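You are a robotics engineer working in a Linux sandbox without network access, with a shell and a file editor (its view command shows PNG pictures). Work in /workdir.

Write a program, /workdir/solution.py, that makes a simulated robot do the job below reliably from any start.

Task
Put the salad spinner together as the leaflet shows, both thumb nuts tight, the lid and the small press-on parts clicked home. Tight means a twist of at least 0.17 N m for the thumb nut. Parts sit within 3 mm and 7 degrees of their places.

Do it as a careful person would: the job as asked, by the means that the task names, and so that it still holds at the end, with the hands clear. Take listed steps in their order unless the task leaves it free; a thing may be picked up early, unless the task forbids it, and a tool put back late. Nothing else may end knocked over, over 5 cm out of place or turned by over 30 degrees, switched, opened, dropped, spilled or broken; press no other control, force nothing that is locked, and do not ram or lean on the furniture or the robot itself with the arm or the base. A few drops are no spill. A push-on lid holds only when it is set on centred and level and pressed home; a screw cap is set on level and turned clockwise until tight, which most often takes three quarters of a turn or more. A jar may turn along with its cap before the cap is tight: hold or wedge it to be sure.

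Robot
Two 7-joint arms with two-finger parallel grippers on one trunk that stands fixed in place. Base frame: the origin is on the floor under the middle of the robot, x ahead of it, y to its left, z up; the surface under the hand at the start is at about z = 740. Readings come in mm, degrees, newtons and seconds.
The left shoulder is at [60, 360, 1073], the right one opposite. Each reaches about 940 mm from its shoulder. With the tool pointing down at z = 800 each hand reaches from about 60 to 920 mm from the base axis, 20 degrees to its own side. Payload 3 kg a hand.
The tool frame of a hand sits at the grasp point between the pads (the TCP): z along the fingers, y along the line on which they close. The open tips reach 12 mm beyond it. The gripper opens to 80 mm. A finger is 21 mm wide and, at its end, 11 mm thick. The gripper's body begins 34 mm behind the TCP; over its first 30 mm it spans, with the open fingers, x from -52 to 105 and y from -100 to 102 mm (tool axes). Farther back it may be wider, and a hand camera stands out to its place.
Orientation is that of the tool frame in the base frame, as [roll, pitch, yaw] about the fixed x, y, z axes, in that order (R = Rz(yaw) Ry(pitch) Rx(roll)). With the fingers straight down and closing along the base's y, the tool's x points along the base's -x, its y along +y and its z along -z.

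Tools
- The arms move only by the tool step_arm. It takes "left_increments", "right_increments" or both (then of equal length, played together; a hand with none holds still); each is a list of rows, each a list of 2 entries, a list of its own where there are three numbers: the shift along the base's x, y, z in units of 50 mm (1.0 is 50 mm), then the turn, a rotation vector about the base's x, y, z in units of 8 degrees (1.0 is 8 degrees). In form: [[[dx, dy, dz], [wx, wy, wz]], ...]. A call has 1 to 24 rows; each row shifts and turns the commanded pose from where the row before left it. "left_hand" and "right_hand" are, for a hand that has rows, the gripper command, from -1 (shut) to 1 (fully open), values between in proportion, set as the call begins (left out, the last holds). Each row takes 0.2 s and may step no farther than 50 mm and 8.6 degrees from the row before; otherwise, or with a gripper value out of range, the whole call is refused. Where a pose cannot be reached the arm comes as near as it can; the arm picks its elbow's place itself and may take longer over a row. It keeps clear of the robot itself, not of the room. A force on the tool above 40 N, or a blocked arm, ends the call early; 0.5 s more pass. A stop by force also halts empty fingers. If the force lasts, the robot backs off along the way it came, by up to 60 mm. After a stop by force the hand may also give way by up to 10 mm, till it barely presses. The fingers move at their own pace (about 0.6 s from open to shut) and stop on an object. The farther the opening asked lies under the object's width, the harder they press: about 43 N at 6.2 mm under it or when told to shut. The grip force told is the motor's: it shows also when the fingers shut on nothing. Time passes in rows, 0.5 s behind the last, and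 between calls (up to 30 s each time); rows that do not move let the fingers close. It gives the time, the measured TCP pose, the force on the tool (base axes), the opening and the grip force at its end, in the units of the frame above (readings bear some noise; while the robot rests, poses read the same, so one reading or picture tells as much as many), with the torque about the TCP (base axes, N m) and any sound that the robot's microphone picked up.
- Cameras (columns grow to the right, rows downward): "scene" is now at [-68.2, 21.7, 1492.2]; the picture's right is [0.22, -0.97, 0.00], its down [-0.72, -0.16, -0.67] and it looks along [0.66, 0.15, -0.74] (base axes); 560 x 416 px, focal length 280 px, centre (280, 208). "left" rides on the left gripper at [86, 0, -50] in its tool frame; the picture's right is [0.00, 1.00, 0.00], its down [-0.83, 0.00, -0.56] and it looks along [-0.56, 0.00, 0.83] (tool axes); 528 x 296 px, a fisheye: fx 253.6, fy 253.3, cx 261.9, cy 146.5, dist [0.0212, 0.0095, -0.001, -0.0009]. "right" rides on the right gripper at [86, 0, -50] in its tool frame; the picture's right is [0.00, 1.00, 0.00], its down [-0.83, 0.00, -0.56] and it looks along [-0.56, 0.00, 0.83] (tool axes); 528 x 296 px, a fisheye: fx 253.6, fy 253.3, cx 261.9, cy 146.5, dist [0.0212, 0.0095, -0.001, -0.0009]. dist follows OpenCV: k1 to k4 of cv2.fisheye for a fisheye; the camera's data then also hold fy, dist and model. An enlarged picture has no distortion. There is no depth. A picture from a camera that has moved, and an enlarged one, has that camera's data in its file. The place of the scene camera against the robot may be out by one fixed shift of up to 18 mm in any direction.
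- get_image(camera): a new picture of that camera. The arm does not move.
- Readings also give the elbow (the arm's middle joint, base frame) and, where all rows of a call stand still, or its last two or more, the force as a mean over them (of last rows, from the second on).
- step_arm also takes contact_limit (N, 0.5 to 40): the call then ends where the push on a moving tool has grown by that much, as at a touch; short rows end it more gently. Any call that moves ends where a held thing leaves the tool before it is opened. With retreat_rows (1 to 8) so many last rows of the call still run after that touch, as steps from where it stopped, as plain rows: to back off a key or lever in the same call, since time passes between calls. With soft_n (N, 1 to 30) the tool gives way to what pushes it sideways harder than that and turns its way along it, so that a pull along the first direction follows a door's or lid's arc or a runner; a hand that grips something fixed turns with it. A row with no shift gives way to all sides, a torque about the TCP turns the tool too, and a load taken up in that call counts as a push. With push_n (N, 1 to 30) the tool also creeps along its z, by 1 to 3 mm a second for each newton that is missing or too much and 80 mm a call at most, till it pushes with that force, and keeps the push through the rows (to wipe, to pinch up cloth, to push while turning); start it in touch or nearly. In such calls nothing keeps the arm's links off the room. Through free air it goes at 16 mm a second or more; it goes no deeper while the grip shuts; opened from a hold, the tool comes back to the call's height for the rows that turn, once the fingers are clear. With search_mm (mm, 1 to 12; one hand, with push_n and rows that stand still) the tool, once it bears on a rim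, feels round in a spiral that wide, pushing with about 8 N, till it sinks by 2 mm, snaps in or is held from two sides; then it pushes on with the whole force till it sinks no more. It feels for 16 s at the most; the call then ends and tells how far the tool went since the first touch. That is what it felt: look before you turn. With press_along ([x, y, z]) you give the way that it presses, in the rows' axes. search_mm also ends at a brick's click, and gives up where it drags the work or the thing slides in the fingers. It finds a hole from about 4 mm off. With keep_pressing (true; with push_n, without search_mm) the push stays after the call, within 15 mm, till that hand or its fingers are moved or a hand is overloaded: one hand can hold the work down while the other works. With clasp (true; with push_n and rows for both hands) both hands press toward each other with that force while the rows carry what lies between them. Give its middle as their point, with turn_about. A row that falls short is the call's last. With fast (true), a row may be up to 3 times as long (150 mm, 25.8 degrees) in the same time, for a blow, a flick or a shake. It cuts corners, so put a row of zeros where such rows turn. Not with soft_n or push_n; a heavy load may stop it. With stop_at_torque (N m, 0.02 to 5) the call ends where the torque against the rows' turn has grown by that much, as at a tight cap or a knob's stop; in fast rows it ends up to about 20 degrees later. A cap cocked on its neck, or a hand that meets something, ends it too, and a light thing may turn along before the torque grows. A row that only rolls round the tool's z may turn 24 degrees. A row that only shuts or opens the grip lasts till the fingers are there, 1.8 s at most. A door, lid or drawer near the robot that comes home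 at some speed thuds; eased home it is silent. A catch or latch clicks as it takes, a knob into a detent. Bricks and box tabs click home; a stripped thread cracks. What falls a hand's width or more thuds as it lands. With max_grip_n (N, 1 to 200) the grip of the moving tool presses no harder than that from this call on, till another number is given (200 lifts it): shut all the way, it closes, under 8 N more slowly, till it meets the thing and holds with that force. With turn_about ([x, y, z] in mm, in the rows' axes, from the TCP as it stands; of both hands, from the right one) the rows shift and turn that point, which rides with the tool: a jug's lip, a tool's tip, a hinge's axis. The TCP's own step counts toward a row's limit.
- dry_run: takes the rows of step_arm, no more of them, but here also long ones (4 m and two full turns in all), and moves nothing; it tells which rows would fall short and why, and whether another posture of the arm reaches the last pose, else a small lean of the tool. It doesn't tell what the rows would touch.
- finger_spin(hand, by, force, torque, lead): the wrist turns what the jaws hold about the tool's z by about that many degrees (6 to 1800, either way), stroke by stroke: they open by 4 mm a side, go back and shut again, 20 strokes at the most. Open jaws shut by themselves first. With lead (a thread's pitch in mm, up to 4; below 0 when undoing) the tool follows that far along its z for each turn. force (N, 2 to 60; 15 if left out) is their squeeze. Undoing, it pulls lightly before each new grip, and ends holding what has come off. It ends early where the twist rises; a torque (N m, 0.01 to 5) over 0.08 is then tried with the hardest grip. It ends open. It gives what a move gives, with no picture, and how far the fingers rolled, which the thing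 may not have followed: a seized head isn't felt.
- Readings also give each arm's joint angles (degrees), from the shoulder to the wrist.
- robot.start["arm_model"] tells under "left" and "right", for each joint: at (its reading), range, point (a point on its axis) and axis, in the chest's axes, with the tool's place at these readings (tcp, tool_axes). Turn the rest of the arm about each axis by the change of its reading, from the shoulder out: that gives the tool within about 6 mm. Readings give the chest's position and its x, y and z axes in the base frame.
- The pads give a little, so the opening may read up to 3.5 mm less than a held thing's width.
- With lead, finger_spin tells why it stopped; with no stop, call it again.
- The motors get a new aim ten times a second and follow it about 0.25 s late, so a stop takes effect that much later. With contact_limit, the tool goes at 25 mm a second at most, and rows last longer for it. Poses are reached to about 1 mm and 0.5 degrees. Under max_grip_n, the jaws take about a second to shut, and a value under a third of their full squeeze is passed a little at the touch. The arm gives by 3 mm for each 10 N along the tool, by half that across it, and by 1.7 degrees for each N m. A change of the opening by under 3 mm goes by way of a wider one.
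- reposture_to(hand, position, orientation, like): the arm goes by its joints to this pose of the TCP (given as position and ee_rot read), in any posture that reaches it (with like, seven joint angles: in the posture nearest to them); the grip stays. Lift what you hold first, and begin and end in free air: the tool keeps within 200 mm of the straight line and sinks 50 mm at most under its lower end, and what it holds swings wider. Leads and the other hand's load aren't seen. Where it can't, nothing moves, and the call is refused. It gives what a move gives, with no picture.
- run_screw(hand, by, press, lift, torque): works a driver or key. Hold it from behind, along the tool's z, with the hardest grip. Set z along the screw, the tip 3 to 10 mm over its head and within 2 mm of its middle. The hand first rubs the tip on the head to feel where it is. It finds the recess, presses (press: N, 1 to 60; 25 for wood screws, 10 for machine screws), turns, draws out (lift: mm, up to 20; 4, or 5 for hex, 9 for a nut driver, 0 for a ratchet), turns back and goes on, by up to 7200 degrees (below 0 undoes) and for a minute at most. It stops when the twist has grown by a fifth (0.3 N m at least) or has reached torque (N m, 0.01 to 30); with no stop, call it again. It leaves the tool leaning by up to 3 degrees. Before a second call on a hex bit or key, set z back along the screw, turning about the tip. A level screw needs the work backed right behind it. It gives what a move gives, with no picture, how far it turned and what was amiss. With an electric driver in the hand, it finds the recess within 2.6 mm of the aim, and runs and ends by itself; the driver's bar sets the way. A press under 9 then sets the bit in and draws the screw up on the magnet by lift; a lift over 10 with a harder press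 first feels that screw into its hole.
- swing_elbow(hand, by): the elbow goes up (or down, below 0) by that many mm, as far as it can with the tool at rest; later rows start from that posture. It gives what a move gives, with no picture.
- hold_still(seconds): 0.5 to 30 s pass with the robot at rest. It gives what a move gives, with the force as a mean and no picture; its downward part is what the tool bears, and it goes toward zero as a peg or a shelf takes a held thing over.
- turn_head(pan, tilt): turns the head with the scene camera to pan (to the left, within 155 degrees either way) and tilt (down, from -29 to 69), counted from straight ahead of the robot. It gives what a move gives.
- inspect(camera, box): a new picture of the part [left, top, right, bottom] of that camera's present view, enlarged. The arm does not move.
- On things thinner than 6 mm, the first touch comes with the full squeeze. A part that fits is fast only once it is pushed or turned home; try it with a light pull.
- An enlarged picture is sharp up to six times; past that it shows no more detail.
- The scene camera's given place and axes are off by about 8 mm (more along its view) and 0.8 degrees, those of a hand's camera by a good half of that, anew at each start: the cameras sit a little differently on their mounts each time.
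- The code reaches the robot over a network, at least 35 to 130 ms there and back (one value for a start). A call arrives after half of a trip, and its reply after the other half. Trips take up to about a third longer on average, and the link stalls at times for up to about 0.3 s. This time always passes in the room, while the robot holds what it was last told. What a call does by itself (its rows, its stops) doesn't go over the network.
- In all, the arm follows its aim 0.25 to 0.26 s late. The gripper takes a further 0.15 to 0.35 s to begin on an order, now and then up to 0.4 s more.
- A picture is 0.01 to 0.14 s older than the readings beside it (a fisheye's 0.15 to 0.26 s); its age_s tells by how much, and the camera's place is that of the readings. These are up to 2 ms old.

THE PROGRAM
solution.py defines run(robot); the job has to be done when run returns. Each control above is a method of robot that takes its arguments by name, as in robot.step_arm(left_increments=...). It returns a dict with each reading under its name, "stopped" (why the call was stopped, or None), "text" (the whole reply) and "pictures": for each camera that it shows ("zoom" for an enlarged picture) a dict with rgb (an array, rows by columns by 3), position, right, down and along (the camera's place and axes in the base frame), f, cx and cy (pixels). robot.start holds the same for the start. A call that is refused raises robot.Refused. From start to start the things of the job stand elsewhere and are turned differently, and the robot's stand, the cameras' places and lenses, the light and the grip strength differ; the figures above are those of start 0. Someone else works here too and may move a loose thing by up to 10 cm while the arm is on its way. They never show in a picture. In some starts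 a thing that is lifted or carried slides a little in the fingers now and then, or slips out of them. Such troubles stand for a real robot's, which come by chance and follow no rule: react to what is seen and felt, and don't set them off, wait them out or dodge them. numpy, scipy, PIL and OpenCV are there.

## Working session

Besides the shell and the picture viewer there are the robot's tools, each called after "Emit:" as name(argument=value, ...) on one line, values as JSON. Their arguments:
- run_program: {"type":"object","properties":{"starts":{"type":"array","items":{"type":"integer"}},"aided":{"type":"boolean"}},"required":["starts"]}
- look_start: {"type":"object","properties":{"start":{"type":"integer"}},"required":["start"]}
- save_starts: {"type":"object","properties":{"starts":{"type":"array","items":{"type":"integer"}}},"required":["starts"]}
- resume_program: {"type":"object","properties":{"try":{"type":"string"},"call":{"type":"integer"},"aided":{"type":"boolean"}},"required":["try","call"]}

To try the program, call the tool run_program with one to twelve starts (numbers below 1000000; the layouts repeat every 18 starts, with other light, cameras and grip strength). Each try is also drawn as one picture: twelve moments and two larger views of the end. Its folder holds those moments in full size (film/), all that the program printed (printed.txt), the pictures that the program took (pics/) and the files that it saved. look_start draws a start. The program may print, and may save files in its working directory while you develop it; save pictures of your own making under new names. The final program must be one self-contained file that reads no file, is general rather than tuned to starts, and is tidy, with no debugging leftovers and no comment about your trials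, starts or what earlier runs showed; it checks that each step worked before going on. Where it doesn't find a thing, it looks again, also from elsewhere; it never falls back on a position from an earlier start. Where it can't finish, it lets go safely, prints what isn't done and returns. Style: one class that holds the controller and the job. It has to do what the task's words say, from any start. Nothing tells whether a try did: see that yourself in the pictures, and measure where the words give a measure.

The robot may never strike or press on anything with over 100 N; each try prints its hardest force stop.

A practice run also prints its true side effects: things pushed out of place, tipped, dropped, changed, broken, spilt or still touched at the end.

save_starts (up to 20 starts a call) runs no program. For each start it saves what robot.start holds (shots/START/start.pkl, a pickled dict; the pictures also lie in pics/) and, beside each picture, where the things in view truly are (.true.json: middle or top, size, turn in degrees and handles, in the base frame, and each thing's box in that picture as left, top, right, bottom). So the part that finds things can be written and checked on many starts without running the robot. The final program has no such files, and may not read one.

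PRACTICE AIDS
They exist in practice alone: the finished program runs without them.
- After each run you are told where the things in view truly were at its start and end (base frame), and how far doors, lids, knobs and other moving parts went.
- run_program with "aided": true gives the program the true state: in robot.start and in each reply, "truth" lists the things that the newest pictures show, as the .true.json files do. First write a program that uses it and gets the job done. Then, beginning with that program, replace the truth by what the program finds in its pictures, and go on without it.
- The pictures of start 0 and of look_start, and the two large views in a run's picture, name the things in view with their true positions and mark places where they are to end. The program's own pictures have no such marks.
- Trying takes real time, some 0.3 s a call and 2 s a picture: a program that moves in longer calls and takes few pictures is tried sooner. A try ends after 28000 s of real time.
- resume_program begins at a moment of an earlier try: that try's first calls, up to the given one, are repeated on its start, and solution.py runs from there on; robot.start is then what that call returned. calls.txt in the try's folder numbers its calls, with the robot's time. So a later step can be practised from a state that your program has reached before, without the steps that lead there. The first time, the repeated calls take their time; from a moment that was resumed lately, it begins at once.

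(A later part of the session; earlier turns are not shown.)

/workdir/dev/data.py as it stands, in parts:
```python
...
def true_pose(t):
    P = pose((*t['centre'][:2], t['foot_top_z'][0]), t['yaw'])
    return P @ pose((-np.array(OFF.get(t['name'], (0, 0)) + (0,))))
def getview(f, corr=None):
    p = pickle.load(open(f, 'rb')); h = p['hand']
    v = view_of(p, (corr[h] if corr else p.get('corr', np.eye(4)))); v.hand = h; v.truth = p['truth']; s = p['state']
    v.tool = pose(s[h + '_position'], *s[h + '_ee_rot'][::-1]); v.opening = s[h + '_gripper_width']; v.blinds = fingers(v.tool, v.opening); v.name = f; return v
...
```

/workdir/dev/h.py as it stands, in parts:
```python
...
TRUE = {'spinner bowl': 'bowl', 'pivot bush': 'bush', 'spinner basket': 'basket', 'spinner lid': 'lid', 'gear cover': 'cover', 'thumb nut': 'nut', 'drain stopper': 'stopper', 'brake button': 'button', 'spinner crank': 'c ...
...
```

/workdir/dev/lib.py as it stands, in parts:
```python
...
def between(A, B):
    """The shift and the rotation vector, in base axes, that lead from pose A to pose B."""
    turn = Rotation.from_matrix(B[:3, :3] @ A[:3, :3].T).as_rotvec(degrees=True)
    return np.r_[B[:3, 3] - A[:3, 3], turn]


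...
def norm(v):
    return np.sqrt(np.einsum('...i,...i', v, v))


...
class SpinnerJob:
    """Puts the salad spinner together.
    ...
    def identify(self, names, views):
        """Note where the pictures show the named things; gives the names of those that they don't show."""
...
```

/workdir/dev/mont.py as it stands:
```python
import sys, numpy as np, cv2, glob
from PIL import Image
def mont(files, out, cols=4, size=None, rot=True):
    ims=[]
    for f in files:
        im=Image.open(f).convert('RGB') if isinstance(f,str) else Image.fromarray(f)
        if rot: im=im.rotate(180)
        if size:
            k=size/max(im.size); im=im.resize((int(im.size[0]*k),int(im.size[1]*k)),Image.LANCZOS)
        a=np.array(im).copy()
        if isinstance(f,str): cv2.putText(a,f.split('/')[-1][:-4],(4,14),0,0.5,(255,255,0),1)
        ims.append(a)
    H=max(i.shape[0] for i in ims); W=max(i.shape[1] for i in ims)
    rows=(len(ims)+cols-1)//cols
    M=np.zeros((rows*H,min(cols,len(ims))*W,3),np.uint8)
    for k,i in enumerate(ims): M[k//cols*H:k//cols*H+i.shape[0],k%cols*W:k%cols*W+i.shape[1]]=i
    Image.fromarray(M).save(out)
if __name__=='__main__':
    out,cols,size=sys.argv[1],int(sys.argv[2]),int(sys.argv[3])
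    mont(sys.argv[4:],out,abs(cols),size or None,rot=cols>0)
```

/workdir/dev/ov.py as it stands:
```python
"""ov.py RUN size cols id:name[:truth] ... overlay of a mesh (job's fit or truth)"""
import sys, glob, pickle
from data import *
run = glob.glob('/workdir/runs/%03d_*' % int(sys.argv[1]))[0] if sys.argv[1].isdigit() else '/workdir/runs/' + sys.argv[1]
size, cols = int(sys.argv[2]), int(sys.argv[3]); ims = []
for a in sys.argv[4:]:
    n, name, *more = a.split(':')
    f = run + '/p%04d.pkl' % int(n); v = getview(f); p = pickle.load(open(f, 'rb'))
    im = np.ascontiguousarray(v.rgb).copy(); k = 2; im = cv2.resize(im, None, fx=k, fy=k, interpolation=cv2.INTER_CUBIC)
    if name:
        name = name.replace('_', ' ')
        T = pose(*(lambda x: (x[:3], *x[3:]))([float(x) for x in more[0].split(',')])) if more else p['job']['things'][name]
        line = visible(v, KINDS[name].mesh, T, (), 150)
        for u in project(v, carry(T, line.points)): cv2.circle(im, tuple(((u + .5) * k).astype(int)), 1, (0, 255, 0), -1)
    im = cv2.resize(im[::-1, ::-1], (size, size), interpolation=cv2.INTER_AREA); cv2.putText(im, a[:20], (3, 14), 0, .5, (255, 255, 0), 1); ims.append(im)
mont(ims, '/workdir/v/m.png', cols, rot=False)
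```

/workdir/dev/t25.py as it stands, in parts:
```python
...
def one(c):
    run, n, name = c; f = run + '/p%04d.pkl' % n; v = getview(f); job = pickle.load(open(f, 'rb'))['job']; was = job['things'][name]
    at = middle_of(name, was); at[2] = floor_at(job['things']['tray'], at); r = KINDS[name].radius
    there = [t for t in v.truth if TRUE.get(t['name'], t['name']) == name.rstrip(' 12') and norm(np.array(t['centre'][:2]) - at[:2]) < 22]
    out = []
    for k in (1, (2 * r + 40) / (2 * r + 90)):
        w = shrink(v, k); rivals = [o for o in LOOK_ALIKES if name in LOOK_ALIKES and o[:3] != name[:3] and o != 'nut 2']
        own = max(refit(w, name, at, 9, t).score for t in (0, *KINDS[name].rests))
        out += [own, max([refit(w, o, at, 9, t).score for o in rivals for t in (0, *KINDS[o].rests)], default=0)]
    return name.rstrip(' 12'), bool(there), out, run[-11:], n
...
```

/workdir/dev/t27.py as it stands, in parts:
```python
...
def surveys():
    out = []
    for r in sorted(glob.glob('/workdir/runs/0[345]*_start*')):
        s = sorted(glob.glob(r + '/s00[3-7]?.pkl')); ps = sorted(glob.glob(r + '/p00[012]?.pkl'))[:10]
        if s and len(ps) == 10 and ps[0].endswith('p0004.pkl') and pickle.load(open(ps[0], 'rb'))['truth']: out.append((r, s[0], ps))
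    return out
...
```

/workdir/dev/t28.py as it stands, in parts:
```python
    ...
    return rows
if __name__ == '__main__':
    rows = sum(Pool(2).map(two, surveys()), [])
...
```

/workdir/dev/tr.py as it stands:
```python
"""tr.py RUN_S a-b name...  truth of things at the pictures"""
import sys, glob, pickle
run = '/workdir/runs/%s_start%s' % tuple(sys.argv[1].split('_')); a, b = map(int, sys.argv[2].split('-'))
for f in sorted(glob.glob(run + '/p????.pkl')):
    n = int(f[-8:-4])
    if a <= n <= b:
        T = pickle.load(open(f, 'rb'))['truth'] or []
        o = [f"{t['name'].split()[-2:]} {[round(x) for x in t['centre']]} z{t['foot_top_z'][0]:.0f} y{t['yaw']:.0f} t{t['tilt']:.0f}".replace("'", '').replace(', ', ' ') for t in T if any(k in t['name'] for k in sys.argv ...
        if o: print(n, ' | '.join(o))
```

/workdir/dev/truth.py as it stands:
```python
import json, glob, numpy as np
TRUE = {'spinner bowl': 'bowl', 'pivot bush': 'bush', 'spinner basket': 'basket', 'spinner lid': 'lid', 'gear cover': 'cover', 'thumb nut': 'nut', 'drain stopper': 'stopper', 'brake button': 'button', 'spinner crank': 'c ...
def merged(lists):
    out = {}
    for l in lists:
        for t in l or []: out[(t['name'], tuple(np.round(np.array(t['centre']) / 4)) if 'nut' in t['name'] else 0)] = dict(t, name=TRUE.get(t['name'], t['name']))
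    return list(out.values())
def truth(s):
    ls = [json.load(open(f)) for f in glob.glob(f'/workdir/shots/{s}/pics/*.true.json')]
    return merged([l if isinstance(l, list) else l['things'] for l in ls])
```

```bash
cd /workdir; python dev/lg.py 047_40 230-800 "/PLAN|FAILED|FITTED|heard|passed" | cut -c1-220; python dev/lg.py 047_40 240-275 | cut -c1-150
```

```text
#237 FITTED cover clicks 0 [709.4 193.9 845.5 175.3] [([695 203 859] [845 872] 175 0)] 
#237 PLAN nut 1 [620 -152.1 744 -0.2] cost 0 ('left' array([620  -152.1 759.5 -0.2 0  180.]) (0 0) None) 
#250 FAILED nut 1 the nut 1 was not gripped [([616 29 747] [740 754] -9 0) ([677 -191 751] [744 758] 19 0)] 
#276 PLAN nut 1 [676.3 -191.8 744 -0.1] cost 0 ('right' array([676.3 -191.8 759.5 -0.1 0  180.]) (0 0) array([650 -100 744 0.])) 
#298 PLAN nut 1 [650 -100 744 0.] cost 0 ('left' array([650  -100  759.5 0  0  180.]) (0 0) None) 
#366 FAILED nut 1 the spinner is no longer where it was [([616 29 747] [740 754] -9 0) ([685 238 891] [884 899] 140 0)] 
#396 PLAN nut 1 [650.8 -100.2 744 -0.3] cost 0 ('left' array([650.8 -100.2 759.5 -0.3 0  180.]) (0 0) None) 
#483 FAILED nut 1 the spinner is no longer where it was [([616 29 747] [740 754] -9 0) ([661 218 869] [862 876] -22 0)] 
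#521 FAILED nut 1 the nut 1 is not on its stud [([616 29 747] [740 754] -9 0) ([661 218 869] [862 876] -22 0)] 
#556 PLAN nut 1 [661.4 218.2 862 -0.1] cost 3.3 ('left' array([661.4 218.2 877.5 59.9 0  180.]) (0 0) None) 
#570 FAILED nut 1 something is in the way of the left hand [([616 29 747] [740 754] -9 0) ([674 130 915] [903 926] 160 32)] 
#590 l travel<put_down [669.6 460 923.8] [-179.9 0.8 129.3] F [0.2 -0.1 -3.1] w 20.4 {'stopped': 'row 2 (left hand): the force on the tool passed its limit at 40 N (the readings are from aft
#624 PLAN nut 1 [615.9 29.1 740 0.3] cost 25.1 ('left' array([615.9 29.1 755.5 90.3 0  180.]) (0 0) None) 
#725 FITTED nut 1 clicks 0 [711.7 200.2 862.4 116.4] [([712 201 868] [861 875] 136 0) ([720 289 869] [862 876] -41 0)] 
#725 PLAN nut 2 [615.7 29.1 740 -0.1] cost 9.5 ('left' array([615.7 29.1 755.5 89.9 0  180.]) (0 0) None) 
#733 FAILED nut 2 the nut 2 is no longer where it was [([712 201 868] [861 875] 136 0) ([720 289 869] [862 876] -41 0)] 
#780 FITTED nut 2 clicks 0 [719.4 288.8 861.9 116.2] [([712 201 868] [861 875] 136 0) ([720 290 868] [861 875] 148 0)] 
#780 PLAN button [506.7 -129.5 744 -0.6] cost 0 ('left' array([506.7 -129.5 770  -0.6 0  180.]) (0 0) None) 
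#240 l swing_elbow lift_elbow<travel [620.8 -150.8 949.2] [179.9 0.2 0.1] F [-0.2 0.4 -1.3] w 31.7 
#241 l travel<fetch [620.5 -151.9 804.4] [179.8 0 -0.3] F [-0.5 0.4 0.8] w 31.7 
#242 l travel<fetch [619.2 -152.2 798.9] [179.8 0 -0.3] F [0.4 0.5 -0.4] w 31.7 
#243 locate cap [625.5 -152.2 744 -1.7] moved [5.5 -0.1 0 0 0 -1.7] score 0.34 300 
#243 locate cap [619 -151.8 754 0.4 90 0.] moved [-7.5 0.3 0 0 0 -179.6] score 0.35 305 
#243 locate nut 1 [621 -151.7 744 -5.4] moved [1 0.4 0 0 0 -5.4] score 0.65 334 
#243 locate nut 1 [618.4 -152.1 754.8 6.2 90 0.] moved [-8.6 0 0 0 -0 -173.8] score 0.47 337 
#245 l sink<grasp [620.9 -150.6 765.2] [-179.8 0 -5.3] F [-0.6 -0.5 0] w 31.7 
#248 l sink<grasp [620 -152.2 758.7] [-179.8 0 -5.3] F [-0.4 -0.3 1] w 31.7 
#249 l squeeze<close_on [620 -152.2 758.8] [-179.9 0 -5.3] F [-0.4 0.5 0.4] w 0.2 
#250 l squeeze<close_on [620 -152.2 758.8] [-179.9 0 -5.3] F [0.6 0.6 0.3] w 35.8 
#250 FAILED nut 1 the nut 1 was not gripped [([616 29 747] [740 754] -9 0) ([677 -191 751] [744 758] 19 0)] 
```

```bash
cd /workdir; grep -E "^#(7[0-9]|8[0-9]) " runs/047_start39/log.txt | sed 's/  */ /g; s/<insert.*\[\([0-9]*\.[0-9], [0-9-]*\.[0-9], [0-9]*\.[0-9]\] \[\)/ [\1/' | cut -c1-200 | head -9; python dev/lg.py 047_40 312-366 | grep -v "hover\|squeeze" | cut -c1-175; cd dev; python tr.py 047_40 310-400 nut lid
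```

```text
#70 146s l sink<aim<put_in [586.7, 151.4, 809.2] [179.2, 0.4, 46.4] F [0.5, 0.4, -1.0] M [-0.02, -0.05, -0.01] w 14.6 
#71 147s l settle<aim<put_in [588.0, 151.6, 807.7] [179.2, 0.4, 46.5] F [0.8, -0.4, -0.7] M [-0.04, 0.03, 0.02] w 14.6 
#72 148s l settle<aim<put_in [586.7, 151.6, 807.7] [179.6, 0.0, 47.0] F [-0.3, -0.2, -0.3] M [0.02, 0.02, 0.01] w 14.6 
#73 149s l settle<aim<put_in [585.8, 151.4, 807.7] [179.6, 0.0, 46.5] F [0.4, -0.3, 0.4] M [-0.07, 0.02, -0.01] w 14.6 
#74 149s l settle<aim<put_in [586.7, 151.4, 808.7] [179.2, 0.3, 46.5] F [-0.5, 0.0, -0.5] M [0.01, 0.0, -0.01] w 14.6 
#75 150s l settle<aim<put_in [587.9, 151.7, 807.9] [179.5, 0.7, 46.5] F [0.1, -0.3, -0.2] M [0.02, 0.0, -0.01] w 14.4 
#76 151s l settle<aim<put_in [586.6, 151.6, 807.8] [179.2, 0.3, 46.5] F [-0.2, 0.4, -0.2] M [-0.02, -0.02, 0.01] w 0.0 {'stopped': 'row 1 (left hand): the held thing left the tool'}
#76 151s FAILED bush the bush slipped out of the fingers [([587.0, 151.0, 756.0], [748.0, 764.0], 43.0, 0)]
#76 151s SAVED fail
#312 l swing_elbow lift_elbow<travel [710.9 244.2 954.2] [179.8 0 -102.8] F [0.9 0.4 0.6] w 20.7 
#313 l swing_elbow lift_elbow<travel [710.9 244.3 954.4] [179.8 0.1 -102.6] F [0.3 0.2 0.1] w 20.7 
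#314 l swing_elbow lift_elbow<travel [710.8 244 954.1] [179.7 0.1 -102.7] F [0.8 1 0.9] w 20.7 
#315 l travel<aim [712.1 245.2 939.7] [179.7 0 -102.7] F [0.1 -0.1 -0.5] w 20.7 
#316 l travel<aim [711.9 245.8 899.6] [179.5 0.5 -103.2] F [-0.1 0 -0.3] w 20.7 
#317 locate nut 1 [711.3 246.1 884.4 -103.2 0.2 0.1] moved [-0.7 0 0.4 -0.1 -0.3 0.] score 0.79 274 
#317 locate nut 1 [709.1 246.8 880.5 -103.2 0.1 0.2] moved [-3 0.8 2.5 -0.3 -0.3 -0.] score 0.37 270 
#317 locate lid [709.2 193.1 828 -92.9] moved [-0.5 -0.3 0 0 0 -0.1] score 0.46 208 
#317 locate lid [709.2 193.1 828 -83.5] moved [0 -0 0 0 0 9.4] score 0.50 247 
#318 l sink<aim [694 241.1 891.9] [179.6 0.5 -102.1] F [0.3 -1.4 0.6] w 20.7 
#320 l sink<work_in [693.5 242.3 887.8] [179.6 0.2 -102.1] F [0.1 -0.4 -0.3] w 20.7 {'stopped': 'row 3 (left hand): TOUCH'} 
#321 l work_in<put_in [694.5 242.5 890.7] [179.5 0.2 -102.6] F [0 -0.5 0] w 20.7 
#324 l sink<work_in [694.6 242.5 887.5] [179.1 0 -102.1] F [-0.9 -0.1 0] w 20.7 {'stopped': 'row 3 (left hand): TOUCH'} 
#325 l work_in<put_in [693.3 242.2 889.5] [179.5 0.2 -102.6] F [-1 0.3 -0.6] w 20.7 
#327 l sink<work_in [694.5 242.5 887.5] [179.5 0.2 -102.1] F [0.3 -0.2 0.5] w 20.7 {'stopped': 'row 3 (left hand): TOUCH'} 
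#328 l work_in<put_in [693.9 242.4 890.3] [179.3 0.7 -102.6] F [-0.4 0.1 -0.4] w 20.7 
#329 l sink<work_in [694.4 242.8 887.7] [179.5 0.5 -102.5] F [0.3 0.3 -0.2] w 20.7 {'stopped': 'row 3 (left hand): TOUCH'} 
#330 l travel<aim [692.8 242.8 917.1] [179.4 0.5 -102.5] F [-0.1 0 0] w 20.7 
#331 l travel<aim [694.1 242.9 955.6] [179.5 0 -102] F [0 0.2 -0.2] w 20.7 
#332 l swing_elbow lift_elbow<travel [694.1 242.8 955.4] [179.5 0 -102] F [0.1 -0.4 0.1] w 20.7 
#333 l swing_elbow lift_elbow<travel [694.1 242.8 955.4] [179.5 0 -102] F [0.3 -0.7 -0.3] w 20.7 
#334 l swing_elbow lift_elbow<travel [694 242.8 955.4] [179.5 0 -102] F [0.3 1.5 -0.1] w 20.5 
#335 l travel<aim [694.5 243.5 939.9] [179.5 -0.1 -102.5] F [0 0.5 0.6] w 20.5 
#336 l travel<aim [694.2 240.3 898.4] [179.3 0.4 -102.5] F [0.6 0.3 -0.2] w 20.5 
#337 locate nut 1 [693.8 241 883.1 -102.5 0.2 -0.5] moved [-0.5 0.5 0.3 0.1 0.1 0.] score 0.79 235 
#337 locate nut 1 [691.4 241.1 879.2 -102.5 0.6 0.1] moved [-2.9 0.6 2.4 0.2 -0.6 -0.] score 0.35 270 
#337 locate lid [708.4 192.3 828 -71.7] moved [-0.8 -0.8 0 0 0 0.6] score 0.30 190 
#337 locate lid [708.1 191.8 828 -61.3] moved [-0.3 -0.5 0 0 0 10.4] score 0.36 212 
#338 l sink<aim [686.3 238.7 892.4] [179.7 0.6 -103] F [0 0 -0.4] w 20.5 
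#346 l sink<work_in [686.6 238.7 887.7] [179.5 0.3 -103.1] F [-0.3 -0.9 0.1] w 20.5 {'stopped': 'row 3 (left hand): TOUCH'} 
#347 l work_in<put_in [685.3 238.3 891] [179.6 0.3 -103.6] F [0.5 -0.5 -0.5] w 20.5 
#348 l sink<work_in [685.1 237.8 887.6] [179.6 0.3 -103.6] F [0 0.1 0.4] w 20.5 {'stopped': 'row 3 (left hand): TOUCH'} 
#349 l work_in<put_in [684.4 238.8 890.1] [-179.7 0 -103] F [-0.2 0 0.6] w 20.5 
#355 l sink<work_in [686.1 238.5 887.5] [179.6 0.3 -103.5] F [-0.5 0.5 1.2] w 20.5 {'stopped': 'row 3 (left hand): TOUCH'} 
#356 l work_in<put_in [684.2 237.9 890.5] [-179.9 0.1 -103.6] F [0 -0.7 0.4] w 20.5 
#358 l sink<work_in [686.4 237.4 887.9] [179.5 -0.1 -103.1] F [-0.1 -0.6 -0.1] w 20.5 {'stopped': 'row 3 (left hand): TOUCH'} 
#359 l travel<aim [685.4 237.6 917.2] [179.5 -0.1 -103.1] F [-0.4 -0.1 0.1] w 20.5 
#360 l travel<aim [685.4 237.4 955.8] [-180 0.5 -103.6] F [-1 -0.2 -0.5] w 20.5 
#361 l swing_elbow lift_elbow<travel [685.2 238.5 955.5] [-180 0.5 -103.6] F [-0.2 -0.8 -0.8] w 20.5 
#362 l swing_elbow lift_elbow<travel [685.2 238.5 955.4] [-180 0.5 -103.6] F [-1.2 -0.6 0] w 20.5 
#363 l swing_elbow lift_elbow<travel [685.2 238.5 955.4] [-180 0.5 -103.6] F [-0.2 -0.1 -0.5] w 20.5 
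#364 l travel<aim [686.8 238.6 939.9] [179.7 0 -103.2] F [0.4 -1 0.4] w 20.5 
#365 l travel<aim [684.9 238.2 899.9] [179.6 0.1 -103.3] F [0.7 -0.9 0.9] w 20.5 
#366 locate nut 1 [685 238.4 884.5 -103.3 0.1 -0.1] moved [-0.1 0.1 0.2 0.2 -0.1 0.] score 0.81 232 
#366 locate nut 1 [682.4 238.9 880.7 -103.3 0.1 0.1] moved [-2.7 0.6 2.4 0.1 -0.2 -0.] score 0.33 272 
#366 locate lid [709.3 192.9 828 -62.] moved [0.8 0.6 0 0 0 1.4] score 0.31 190 
#366 locate lid [709 192.5 828 -60.5] moved [-0.3 -0.3 0 0 0 1.5] score 0.36 185 
#366 FAILED nut 1 the spinner is no longer where it was [([616 29 747] [740 754] -9 0) ([685 238 891] [884 899] 140 0)] 
317 [spinner lid] [710 194 866] z827 y175 t0 | [thumb nut] [616 29 747] z740 y-9 t0 | [thumb nut] [712 246 891] z884 y140 t0
337 [spinner lid] [710 194 866] z827 y175 t0 | [thumb nut] [616 29 747] z740 y-9 t0 | [thumb nut] [694 240 890] z883 y141 t1
366 [spinner lid] [710 194 866] z827 y175 t0 | [thumb nut] [616 29 747] z740 y-9 t0 | [thumb nut] [685 238 891] z884 y140 t0
377 [spinner lid] [710 194 866] z827 y175 t0 | [thumb nut] [616 29 747] z740 y-9 t0 | [thumb nut] [651 -100 751] z744 y-35 t0
379 [spinner lid] [710 194 866] z827 y175 t0 | [thumb nut] [616 29 747] z740 y-9 t0 | [thumb nut] [651 -100 751] z744 y-35 t0
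381 [spinner lid] [710 194 866] z827 y175 t0 | [thumb nut] [616 29 747] z740 y-9 t0 | [thumb nut] [651 -100 751] z744 y-35 t0
383 [spinner lid] [710 194 866] z827 y175 t0 | [thumb nut] [616 29 747] z740 y-9 t0 | [thumb nut] [651 -100 751] z744 y-35 t0
386 [spinner lid] [710 194 866] z827 y175 t0 | [thumb nut] [616 29 747] z740 y-9 t0 | [thumb nut] [651 -100 751] z744 y-35 t0
388 [spinner lid] [710 194 866] z827 y175 t0 | [thumb nut] [616 29 747] z740 y-9 t0 | [thumb nut] [651 -100 751] z744 y-35 t0
390 [spinner lid] [710 194 866] z827 y175 t0 | [thumb nut] [616 29 747] z740 y-9 t0 | [thumb nut] [651 -100 751] z744 y-35 t0
392 [spinner lid] [710 194 866] z827 y175 t0 | [thumb nut] [616 29 747] z740 y-9 t0 | [thumb nut] [651 -100 751] z744 y-35 t0
394 [spinner lid] [710 194 866] z827 y175 t0 | [thumb nut] [616 29 747] z740 y-9 t0 | [thumb nut] [651 -100 751] z744 y-35 t0
396 [spinner lid] [710 194 866] z827 y175 t0 | [thumb nut] [616 29 747] z740 y-9 t0 | [thumb nut] [651 -100 751] z744 y-35 t0
400 [spinner lid] [710 194 866] z827 y175 t0 | [thumb nut] [616 29 747] z740 y-9 t0 | [thumb nut] [651 -100 751] z744 y-35 t0
```

```bash
cd /workdir/dev; export OMP_NUM_THREADS=1 OPENBLAS_NUM_THREADS=1; cat > t29.py <<'EOF'
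"""find the assembled spinner in recorded overviews"""
from data import *
from multiprocessing import Pool
import re
def overviews():
    out = []
    for r in sorted(glob.glob('/workdir/runs/0[345]*_start*')):
        try: L = open(r + '/log.txt').read().split('\n')
        except OSError: continue
        ids = [int(l.split()[0][1:]) for l in L if 'inspect picture<from_above<overview' in l]
        for k in range(10, len(ids) - 9, 10): out.append((r, ids[k:k + 10]))
    return out
def load(a):
    r, ids = a; vs = [getview(r + '/p%04d.pkl' % i) for i in ids]; p = pickle.load(open(r + '/p%04d.pkl' % ids[0], 'rb'))
    T = {TRUE.get(t['name'], t['name']): t for v in vs for t in v.truth or []}
    return p['job'], vs, T
def one(a):
    job, vs, T = load(a); name = 'lid' if 'lid' in job['fitted'] else 'bowl'
    if name not in T: return None
    t0 = time.time()
    j = SpinnerJob.__new__(SpinnerJob); j.__dict__.update(job); j.held = {}
    import lib; got = []
    def spy(*a, **k): got.append(LT(*a, **k)); return got[-1]
    lib.large_thing = spy
    miss = j.identify([name], vs); f = got[0]; P = true_pose({**T[name], 'name': name}); e = between(P, f.pose)
    return f"{a[0].split('/')[-1].replace('start', '')}:{a[1][0]} {name}{len(job['fitted'])} {f.score:.2f} {norm(e[:2]):.0f}mm {e[5]:.0f}d {time.time() - t0:.0f}s" + (' BAD' if miss or abs(e[5]) > 4 or norm(e[:2]) > 5 else '')
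import lib; LT = lib.large_thing
if __name__ == '__main__':
    print('; '.join(r for r in Pool(2).map(one, overviews()) if r))
EOF
timeout 560 python t29.py; grep "overview" ../runs/047_start40/log.txt | grep inspect | cut -d' ' -f1 | sed -n 11,20p | tr '\n' ' '
```

```text
037_0:51 bowl1 0.52 0mm -1d 1s; 037_0:187 lid5 0.76 1mm 0d 1s; 037_0:225 lid5 0.79 0mm 0d 1s; 037_0:302 lid7 0.56 1mm 92d 1s BAD; 037_17:44 bowl1 0.48 1mm 0d 1s; 037_17:110 bowl2 0.40 1mm -0d 1s; 037_17:132 bowl2 0.40 2mm -1d 1s; 037_17:154 bowl2 0.41 2mm -1d 1s; 037_17:179 bowl2 0.42 2mm -1d 1s; 037_2:67 bowl2 0.56 1mm 0d 1s; 037_2:166 lid4 0.79 0mm -0d 1s; 039_0:246 lid7 0.70 1mm -0d 1s; 039_0:303 lid8 0.66 0mm -0d 1s; 039_0:701 lid14 0.61 1mm -1d 1s; 039_1:169 lid5 0.73 1mm -0d 1s; 039_1:202 lid5 0.72 1mm -0d 1s; 039_1:242 lid5 0.75 1mm -0d 1s; 039_1:285 lid5 0.73 1mm -0d 1s; 039_11:711 lid9 0.72 1mm -1d 1s; 039_11:746 lid9 0.67 1mm -1d 1s; 039_11:781 lid9 0.68 1mm -1d 1s; 039_14:65 bowl1 0.60 2mm -0d 1s; 039_14:97 bowl1 0.59 2mm 0d 1s; 039_14:128 bowl1 0.60 2mm -0d 1s; 039_14:163 bowl1 0.64 1mm 0d 1s; 039_2:155 lid5 0.67 0mm -0d 1s; 039_2:193 lid5 0.71 0mm 0d 1s; 039_2:237 lid5 0.72 0mm 0d 1s; 039_2:275 lid5 0.70 0mm 1d 1s; 039_5:193 lid5 0.79 0mm -1d 1s; 039_5:232 lid5 0.83 0mm -1d 1s; 039_5:274 lid5 0.77 0mm -0d 1s; 039_5:324 lid5 0.81 0mm -1d 1s; 039_5:365 lid5 0.73 1mm -0d 1s; 039_6:60 bowl1 0.60 2mm -0d 1s; 039_6:99 bowl1 0.60 1mm -0d 1s; 039_6:134 bowl1 0.60 2mm -0d 1s; 039_6:169 bowl1 0.57 1mm -0d 1s; 039_8:142 bowl2 0.54 1mm -0d 1s; 039_8:237 lid4 0.84 1mm 0d 1s; 043_1:176 lid5 0.79 1mm 1d 1s; 043_1:205 lid5 0.78 1mm 1d 1s; 043_1:245 lid5 0.76 0mm 1d 1s; 043_1:272 lid5 0.74 1mm 1d 1s; 043_1:300 lid5 0.55 2mm 1d 1s; 043_1:333 lid5 0.78 1mm 1d 1s; 043_1:357 lid5 0.78 1mm 1d 1s; 043_1:391 lid5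 0.85 1mm 1d 1s; 043_1:416 lid5 0.59 0mm 1d 1s; 043_1:438 lid5 0.76 1mm 1d 1s; 043_1:460 lid5 0.77 1mm 1d 1s; 043_1:488 lid5 0.71 1mm 1d 1s; 043_1:513 lid5 0.58 1mm 1d 1s; 043_1:539 lid5 0.72 1mm 1d 1s; 043_14:381 lid9 0.62 2mm 0d 1s; 043_14:519 lid10 0.65 2mm 0d 1s; 043_14:599 lid12 0.63 1mm 0d 1s; 043_14:772 lid14 0.62 2mm 1d 1s; 043_3:74 bowl1 0.53 1mm 1d 1s; 043_3:402 lid8 0.67 0mm 0d 1s; 043_3:438 lid8 0.68 0mm 0d 1s; 043_3:606 lid9 0.74 0mm -0d 1s; 043_3:787 lid10 0.14 1097mm -175d 1s BAD; 043_3:821 lid10 0.16 1094mm 165d 1s BAD; 043_3:851 lid10 0.03 1601mm 100d 1s BAD; 043_3:882 lid10 0.21 1106mm -169d 1s BAD; 043_3:908 lid10 0.14 1097mm -176d 1s BAD; 043_3:930 lid10 0.05 1579mm 116d 1s BAD; 043_3:955 lid10 0.04 1601mm 100d 1s BAD; 043_3:980 lid10 0.21 1105mm -169d 1s BAD; 043_5:242 lid4 0.77 1mm -0d 1s; 043_5:497 lid9 0.65 0mm -1d 1s; 043_5:661 lid10 0.63 1mm -0d 1s; 046_19:62 bowl1 0.54 2mm -1d 1s; 046_24:169 lid4 0.75 1mm 1d 1s; 046_24:620 lid10 0.50 0mm -0d 1s; 046_27:526 lid11 0.69 1mm 0d 1s; 046_28:181 lid5 0.79 1mm -0d 1s; 046_28:289 lid7 0.81 1mm -0d 1s; 046_28:371 lid8 0.74 1mm -0d 1s; 046_28:515 lid9 0.64 1mm -0d 1s; 046_28:565 lid9 0.72 0mm -0d 1s; 046_31:138 lid4 0.82 1mm -0d 1s; 046_31:204 lid4 0.81 1mm -0d 1s; 046_33:147 lid4 0.87 1mm 0d 1s; 047_34:125 bowl3 0.59 1mm -0d 1s; 047_35:151 lid5 0.55 0mm 0d 1s; 047_36:141 lid4 0.79 1mm 1d 1s; 047_36:263 lid4 0.79 1mm 1d 1s; 047_37:245 lid7 0.57 1mm 96d 1s BAD; 047_37:357 lid7 0.53 0mm 98d 1s BAD; 047_37:458 lid7 0.57 1mm 92d 1s BAD; 047_39:87 bowl1 0.51 1mm 0d 1s; 047_39:119 bowl1 0.52 1mm 1d 1s; 047_39:167 bowl1 0.51 1mm 0d 1s; 047_39:195 bowl1 0.53 1mm 1d 1s; 047_39:229 bowl1 0.51 1mm 1d 1s; 047_39:258 bowl1 0.51 1mm 1d 1s; 047_39:291 bowl1 0.51 1mm 1d 1s; 047_39:313 bowl1 0.53 1mm 1d 1s; 047_39:346 bowl1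 0.45 1mm 6d 1s BAD; 047_39:378 bowl1 0.51 1mm 1d 1s; 047_39:422 bowl1 0.42 2mm 6d 2s BAD; 047_39:447 bowl1 0.52 1mm 1d 1s; 047_40:257 lid8 0.49 1mm 92d 1s BAD; 047_40:377 lid8 0.48 0mm 100d 1s BAD; 047_40:490 lid9 0.66 1mm -0d 1s; 047_40:528 lid8 0.67 0mm -0d 1s; 047_40:598 lid8 0.71 0mm 0d 1s; 047_40:737 lid9 0.70 0mm 0d 1s; 047_42:189 lid5 0.83 1mm 0d 1s; 047_42:663 lid11 0.71 1mm -0d 1s; 047_44:116 bowl2 0.46 1mm -0d 1s; 047_46:101 bowl2 0.49 0mm -0d 1s; 047_50:76 bowl1 0.57 1mm -1d 1s
#257 #259 #261 #263 #266 #268 #270 #272 #274 #276 
```

```bash
cd /workdir; for f in runs/0[345]*/log.txt; do grep -H -B1 "FAILED.*slipped" $f | sed 's/runs\///; s/_start/_/; s/\/log.txt//; s/  */ /g; s/<put_in.*\[\([0-9]*\.[0-9], [0-9-]*\.[0-9], [0-9]*\.[0-9]\]\) \[.*\(w [0-9.]*\)/ [\1 \2/; s/\.0//g; s/the held thing left the tool//' | cut -c1-170; done; python dev/lg.py 047_36 "/PLAN small|FAILED" | cut -c1-200; python dev/lg.py 047_36 196-248 | grep -v "travel\|work_in<put" | cut -c1-150
```

```text
039_8-#233 457s l travel<bring<insert<insert<assemble<run< [534.5, -4.9, 873.1] [179.9, 0.6, 118] F [-1.8, 0.2, 1.3] M [03, -08, -02] w 0.1 {'stopped': 'stopped in row 4 
039_8:#233 457s FAILED small gear the small gear slipped out of the fingers [([535, -3, 745], [740, 750], -117, 0)]
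043_1-#241 490s l travel<put_down<fetch [628.5, -0.8, 956.8] w 0 
043_1:#241 490s FAILED idler gear the idler gear slipped out of the fingers [([633, 52, 761], [742, 781], -168, 90)]
043_14-#595 1140s r travel<put_down<fetch [524.2, -293.4, 955.1] w 13 (right hand): ', 'heard': 'thud'}
043_14:#595 1140s FAILED crank the crank slipped out of the fingers [([517, -345, 753], [740, 767], 97, 0)]
046_28-#174 343s l travel<aim [618.1, -49, 955.2] w 10 (left hand): ', 'heard': 'thud'}
046_28:#174 343s FAILED idler gear the idler gear slipped out of the fingers [([620, -57, 749], [744, 754], 77, 0)]
--
046_28-#285 546s l travel<aim [689.7, -114.6, 972] w 11 (left hand): ', 'heard': 'thud'}
046_28:#285 546s FAILED cover the cover slipped out of the fingers [([666, -78, 763], [744, 782], -91, 4)]
047_34-#118 226s l travel<aim [556.1, 437.9, 923.5] w 7 (left hand): '}
047_34:#118 226s FAILED lid the lid slipped out of the fingers [([493, 440, 778], [740, 817], -91, 0)]
047_39-#76 151s l settle<aim [586.6, 151.6, 807.8] w 1 (left hand): '}
047_39:#76 151s FAILED bush the bush slipped out of the fingers [([587, 151, 756], [748, 764], 43, 0)]
047_44-#106 197s l travel<aim [773, 483.9, 964.4] w 7 (left hand): '}
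047_44:#106 197s FAILED basket the basket slipped out of the fingers [([827, 595, 792], [740, 844], 155, 0)]
#127 PLAN small gear [622.7 -221.7 740 59.5] cost 0 ('right' array([622.7 -221.7 755  -102.5 0  -180.]) (0 0) array([530  -140  744  37.1 0  0.])) 
#135 FAILED small gear the small gear is no longer where it was [([595 -294 745] [740 750] -21 0)] 
#167 PLAN small gear [594.9 -294 740 50.6] cost 0 ('right' array([594.9 -294  755  -75.4 0  -180.]) (0 0) array([530  -140  744  1.1 0  0.])) 
#185 PLAN small gear [530 -140 744 1.1] cost 0 ('left' array([530  -140  759  19.1 0  180.]) (0 0) None) 
#248 FAILED small gear the small gear does not go home [([564 290 859] [854 864] -28 0)] 
#288 PLAN small gear [531.4 -141 744 90.6] cost 0 ('left' array([531.4 -141  759  -35.4 0  180.]) (0 0) None) 
#196 l squeeze<close_on [530.5 -140.2 758.4] [179.8 -0.1 20] F [0 -0.1 0] w 28.4 
#201 locate small gear [562.4 288.9 880.5 152.7 0.1 -0.] moved [0.2 -0.4 -0.1 0.1 -0.1 0.1] score 0.64 252 
#201 locate small gear [562.5 289.1 877.8 152.7 0.2 0.] moved [0.3 -0.2 3.2 0 -0.1 0.1] score 0.43 254 
#201 locate lid [562.3 288.9 828 82.5] moved [-0.1 0.3 0 0.] score 0.63 272 
#201 locate lid [562.4 288.9 828 82.6] moved [0 0 0 0.] score 0.63 263 
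#202 l sink<aim [564 289.9 872.2] [179.7 0 62.8] F [-0.2 0.6 0.1] w 28.4 
#203 l sink<work_in [564.3 289.9 869.1] [179.7 0 62.3] F [0 0.5 -0.5] w 28.4 {'stopped': 'row 3 (left hand): TOUCH'} 
#206 l sink<work_in [564.1 289.7 868.9] [179.9 -0.1 62.4] F [0.5 0 0.4] w 28.4 {'stopped': 'row 3 (left hand): TOUCH'} 
#209 l sink<work_in [564.3 289.9 869.1] [179.7 0.3 62.4] F [0.2 -0.2 0.6] w 28.4 {'stopped': 'row 3 (left hand): TOUCH'} 
#213 l sink<work_in [563.8 289.4 869.1] [179.8 0.2 62.5] F [-0.5 -0.3 1.8] w 28.4 {'stopped': 'row 3 (left hand): TOUCH'} 
#218 locate small gear [562.3 289.3 881.4 152.4 0.2 0.2] moved [0.1 -0.5 -0.3 -0 0 0.2] score 0.63 251 
#218 locate small gear [562.5 289.6 878.7 152.4 0.3 0.2] moved [0.3 -0.2 3 -0.1 -0.1 0.1] score 0.42 256 
#218 locate lid [562.5 289 828 82.6] moved [0.2 0.1 0 0 0 -0.] score 0.65 264 
#218 locate lid [562.6 289 828 82.6] moved [0 0 0 0.] score 0.63 276 
#219 l sink<aim [564.3 289.1 872.4] [-180 -0.3 61.9] F [0.2 0.1 -0.5] w 28.4 
#222 l sink<work_in [564.1 290 869.1] [179.6 0.1 61.9] F [-0.4 0.9 0] w 28.4 {'stopped': 'row 3 (left hand): TOUCH'} 
#225 l sink<work_in [564.5 289.8 868.9] [-180 -0.3 61.9] F [-0.4 -0.2 0] w 28.4 {'stopped': 'row 3 (left hand): TOUCH'} 
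#227 l sink<work_in [564.3 290.4 869.2] [179.7 0 61.9] F [0 0.3 0.9] w 28.4 {'stopped': 'row 4 (left hand): TOUCH'} 
#229 l sink<work_in [563.1 289.6 868.8] [-179.8 -0.3 62] F [0.5 -0.7 0.7] w 28.4 {'stopped': 'row 3 (left hand): TOUCH'} 
#234 locate small gear [562.5 288.6 881 151.3 -0.1 -0.] moved [-0.1 -0.5 -0.3 -0.1 0.1 0.] score 0.64 252 
#234 locate small gear [562.6 289.1 878.4 150.6 -0.2 -0.] moved [-0 0 3.1 0 0.2 -0.6] score 0.40 256 
#234 locate lid [562.3 288.8 828 82.6] moved [-0.2 -0.2 0 0.] score 0.69 266 
#234 locate lid [562.3 288.8 828 82.6] moved [-0 0 0 0 0 -0.] score 0.69 267 
#235 l sink<aim [564.5 289.4 872.7] [179.8 -0.2 62.5] F [-0.6 0.6 0.3] w 28.4 
#237 l sink<work_in [565.1 290.6 869.1] [179.8 -0.2 62.4] F [0.9 0.1 -0.2] w 28.4 {'stopped': 'row 3 (left hand): TOUCH'} 
#241 l sink<work_in [564.8 289.7 868.8] [-180 -0.3 62.5] F [0.1 0.6 -0.7] w 28.4 {'stopped': 'row 3 (left hand): TOUCH'} 
#243 l sink<work_in [564 290.2 869.1] [179.5 -0.4 62.4] F [-1.6 -0.3 -0.3] w 28.4 {'stopped': 'row 3 (left hand): TOUCH'} 
#248 l sink<work_in [564.5 290.4 868.9] [179.9 -0.1 62.4] F [0 -0.2 1.2] w 28.4 {'stopped': 'row 4 (left hand): TOUCH'} 
#248 FAILED small gear the small gear does not go home [([564 290 859] [854 864] -28 0)] 
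```

```bash
cd /workdir; grep -E "^#(12[67]|201|218|234|28[0-9]|29[0-9]|30[0-9]) .*(detail|FITTED)" runs/047_start36/log.txt | sed 's/  */ /g' | cut -c1-170; cd dev; python tr.py 047_36 200-310 "small gear" basket | grep -v "z744"; python ov.py 047_start36 640 2 218:basket 234:small_gear:562.5,288.6,881,151.3
```

```text
#127 231s locate detail basket [562.4 289.3 749.6 -25.5 0. 0. ] moved [0. 0.7 0. 0. 0. 5.2] score 0.68 400
#201 369s locate detail basket [563.3 289.2 749.6 -27.7 0. 0. ] moved [ 1. -0.7 0. 0. 0. 2.6] score 0.75 400
#218 388s locate detail basket [563.6 289.4 749.6 -28.1 0. 0. ] moved [0.2 0.1 0. 0. 0. 2.6] score 0.79 400
#234 405s locate detail basket [563.4 289.4 749.6 -27.7 0. 0. ] moved [-0. 0.2 0. 0. 0. 3.4] score 0.77 400
#288 497s locate detail basket [562.5 289.1 749.6 -26.8 0. 0. ] moved [-1.2 -0.1 0. 0. 0. 3.9] score 0.73 400
#300 517s locate detail basket [563.6 288.8 749.6 -25.7 0. 0. ] moved [ 1.4 -0.2 0. 0. 0. 4. ] score 0.72 400
201 [spinner basket] [563 289 802] z749 y-118 t0 | [small gear] [563 289 886] z881 y-28 t0
218 [spinner basket] [563 289 802] z749 y-118 t0 | [small gear] [563 289 887] z881 y-28 t0
234 [spinner basket] [563 289 802] z749 y-118 t0 | [small gear] [563 289 886] z881 y-29 t0
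300 [spinner basket] [563 289 802] z749 y-118 t0 | [small gear] [563 289 887] z882 y63 t0
```

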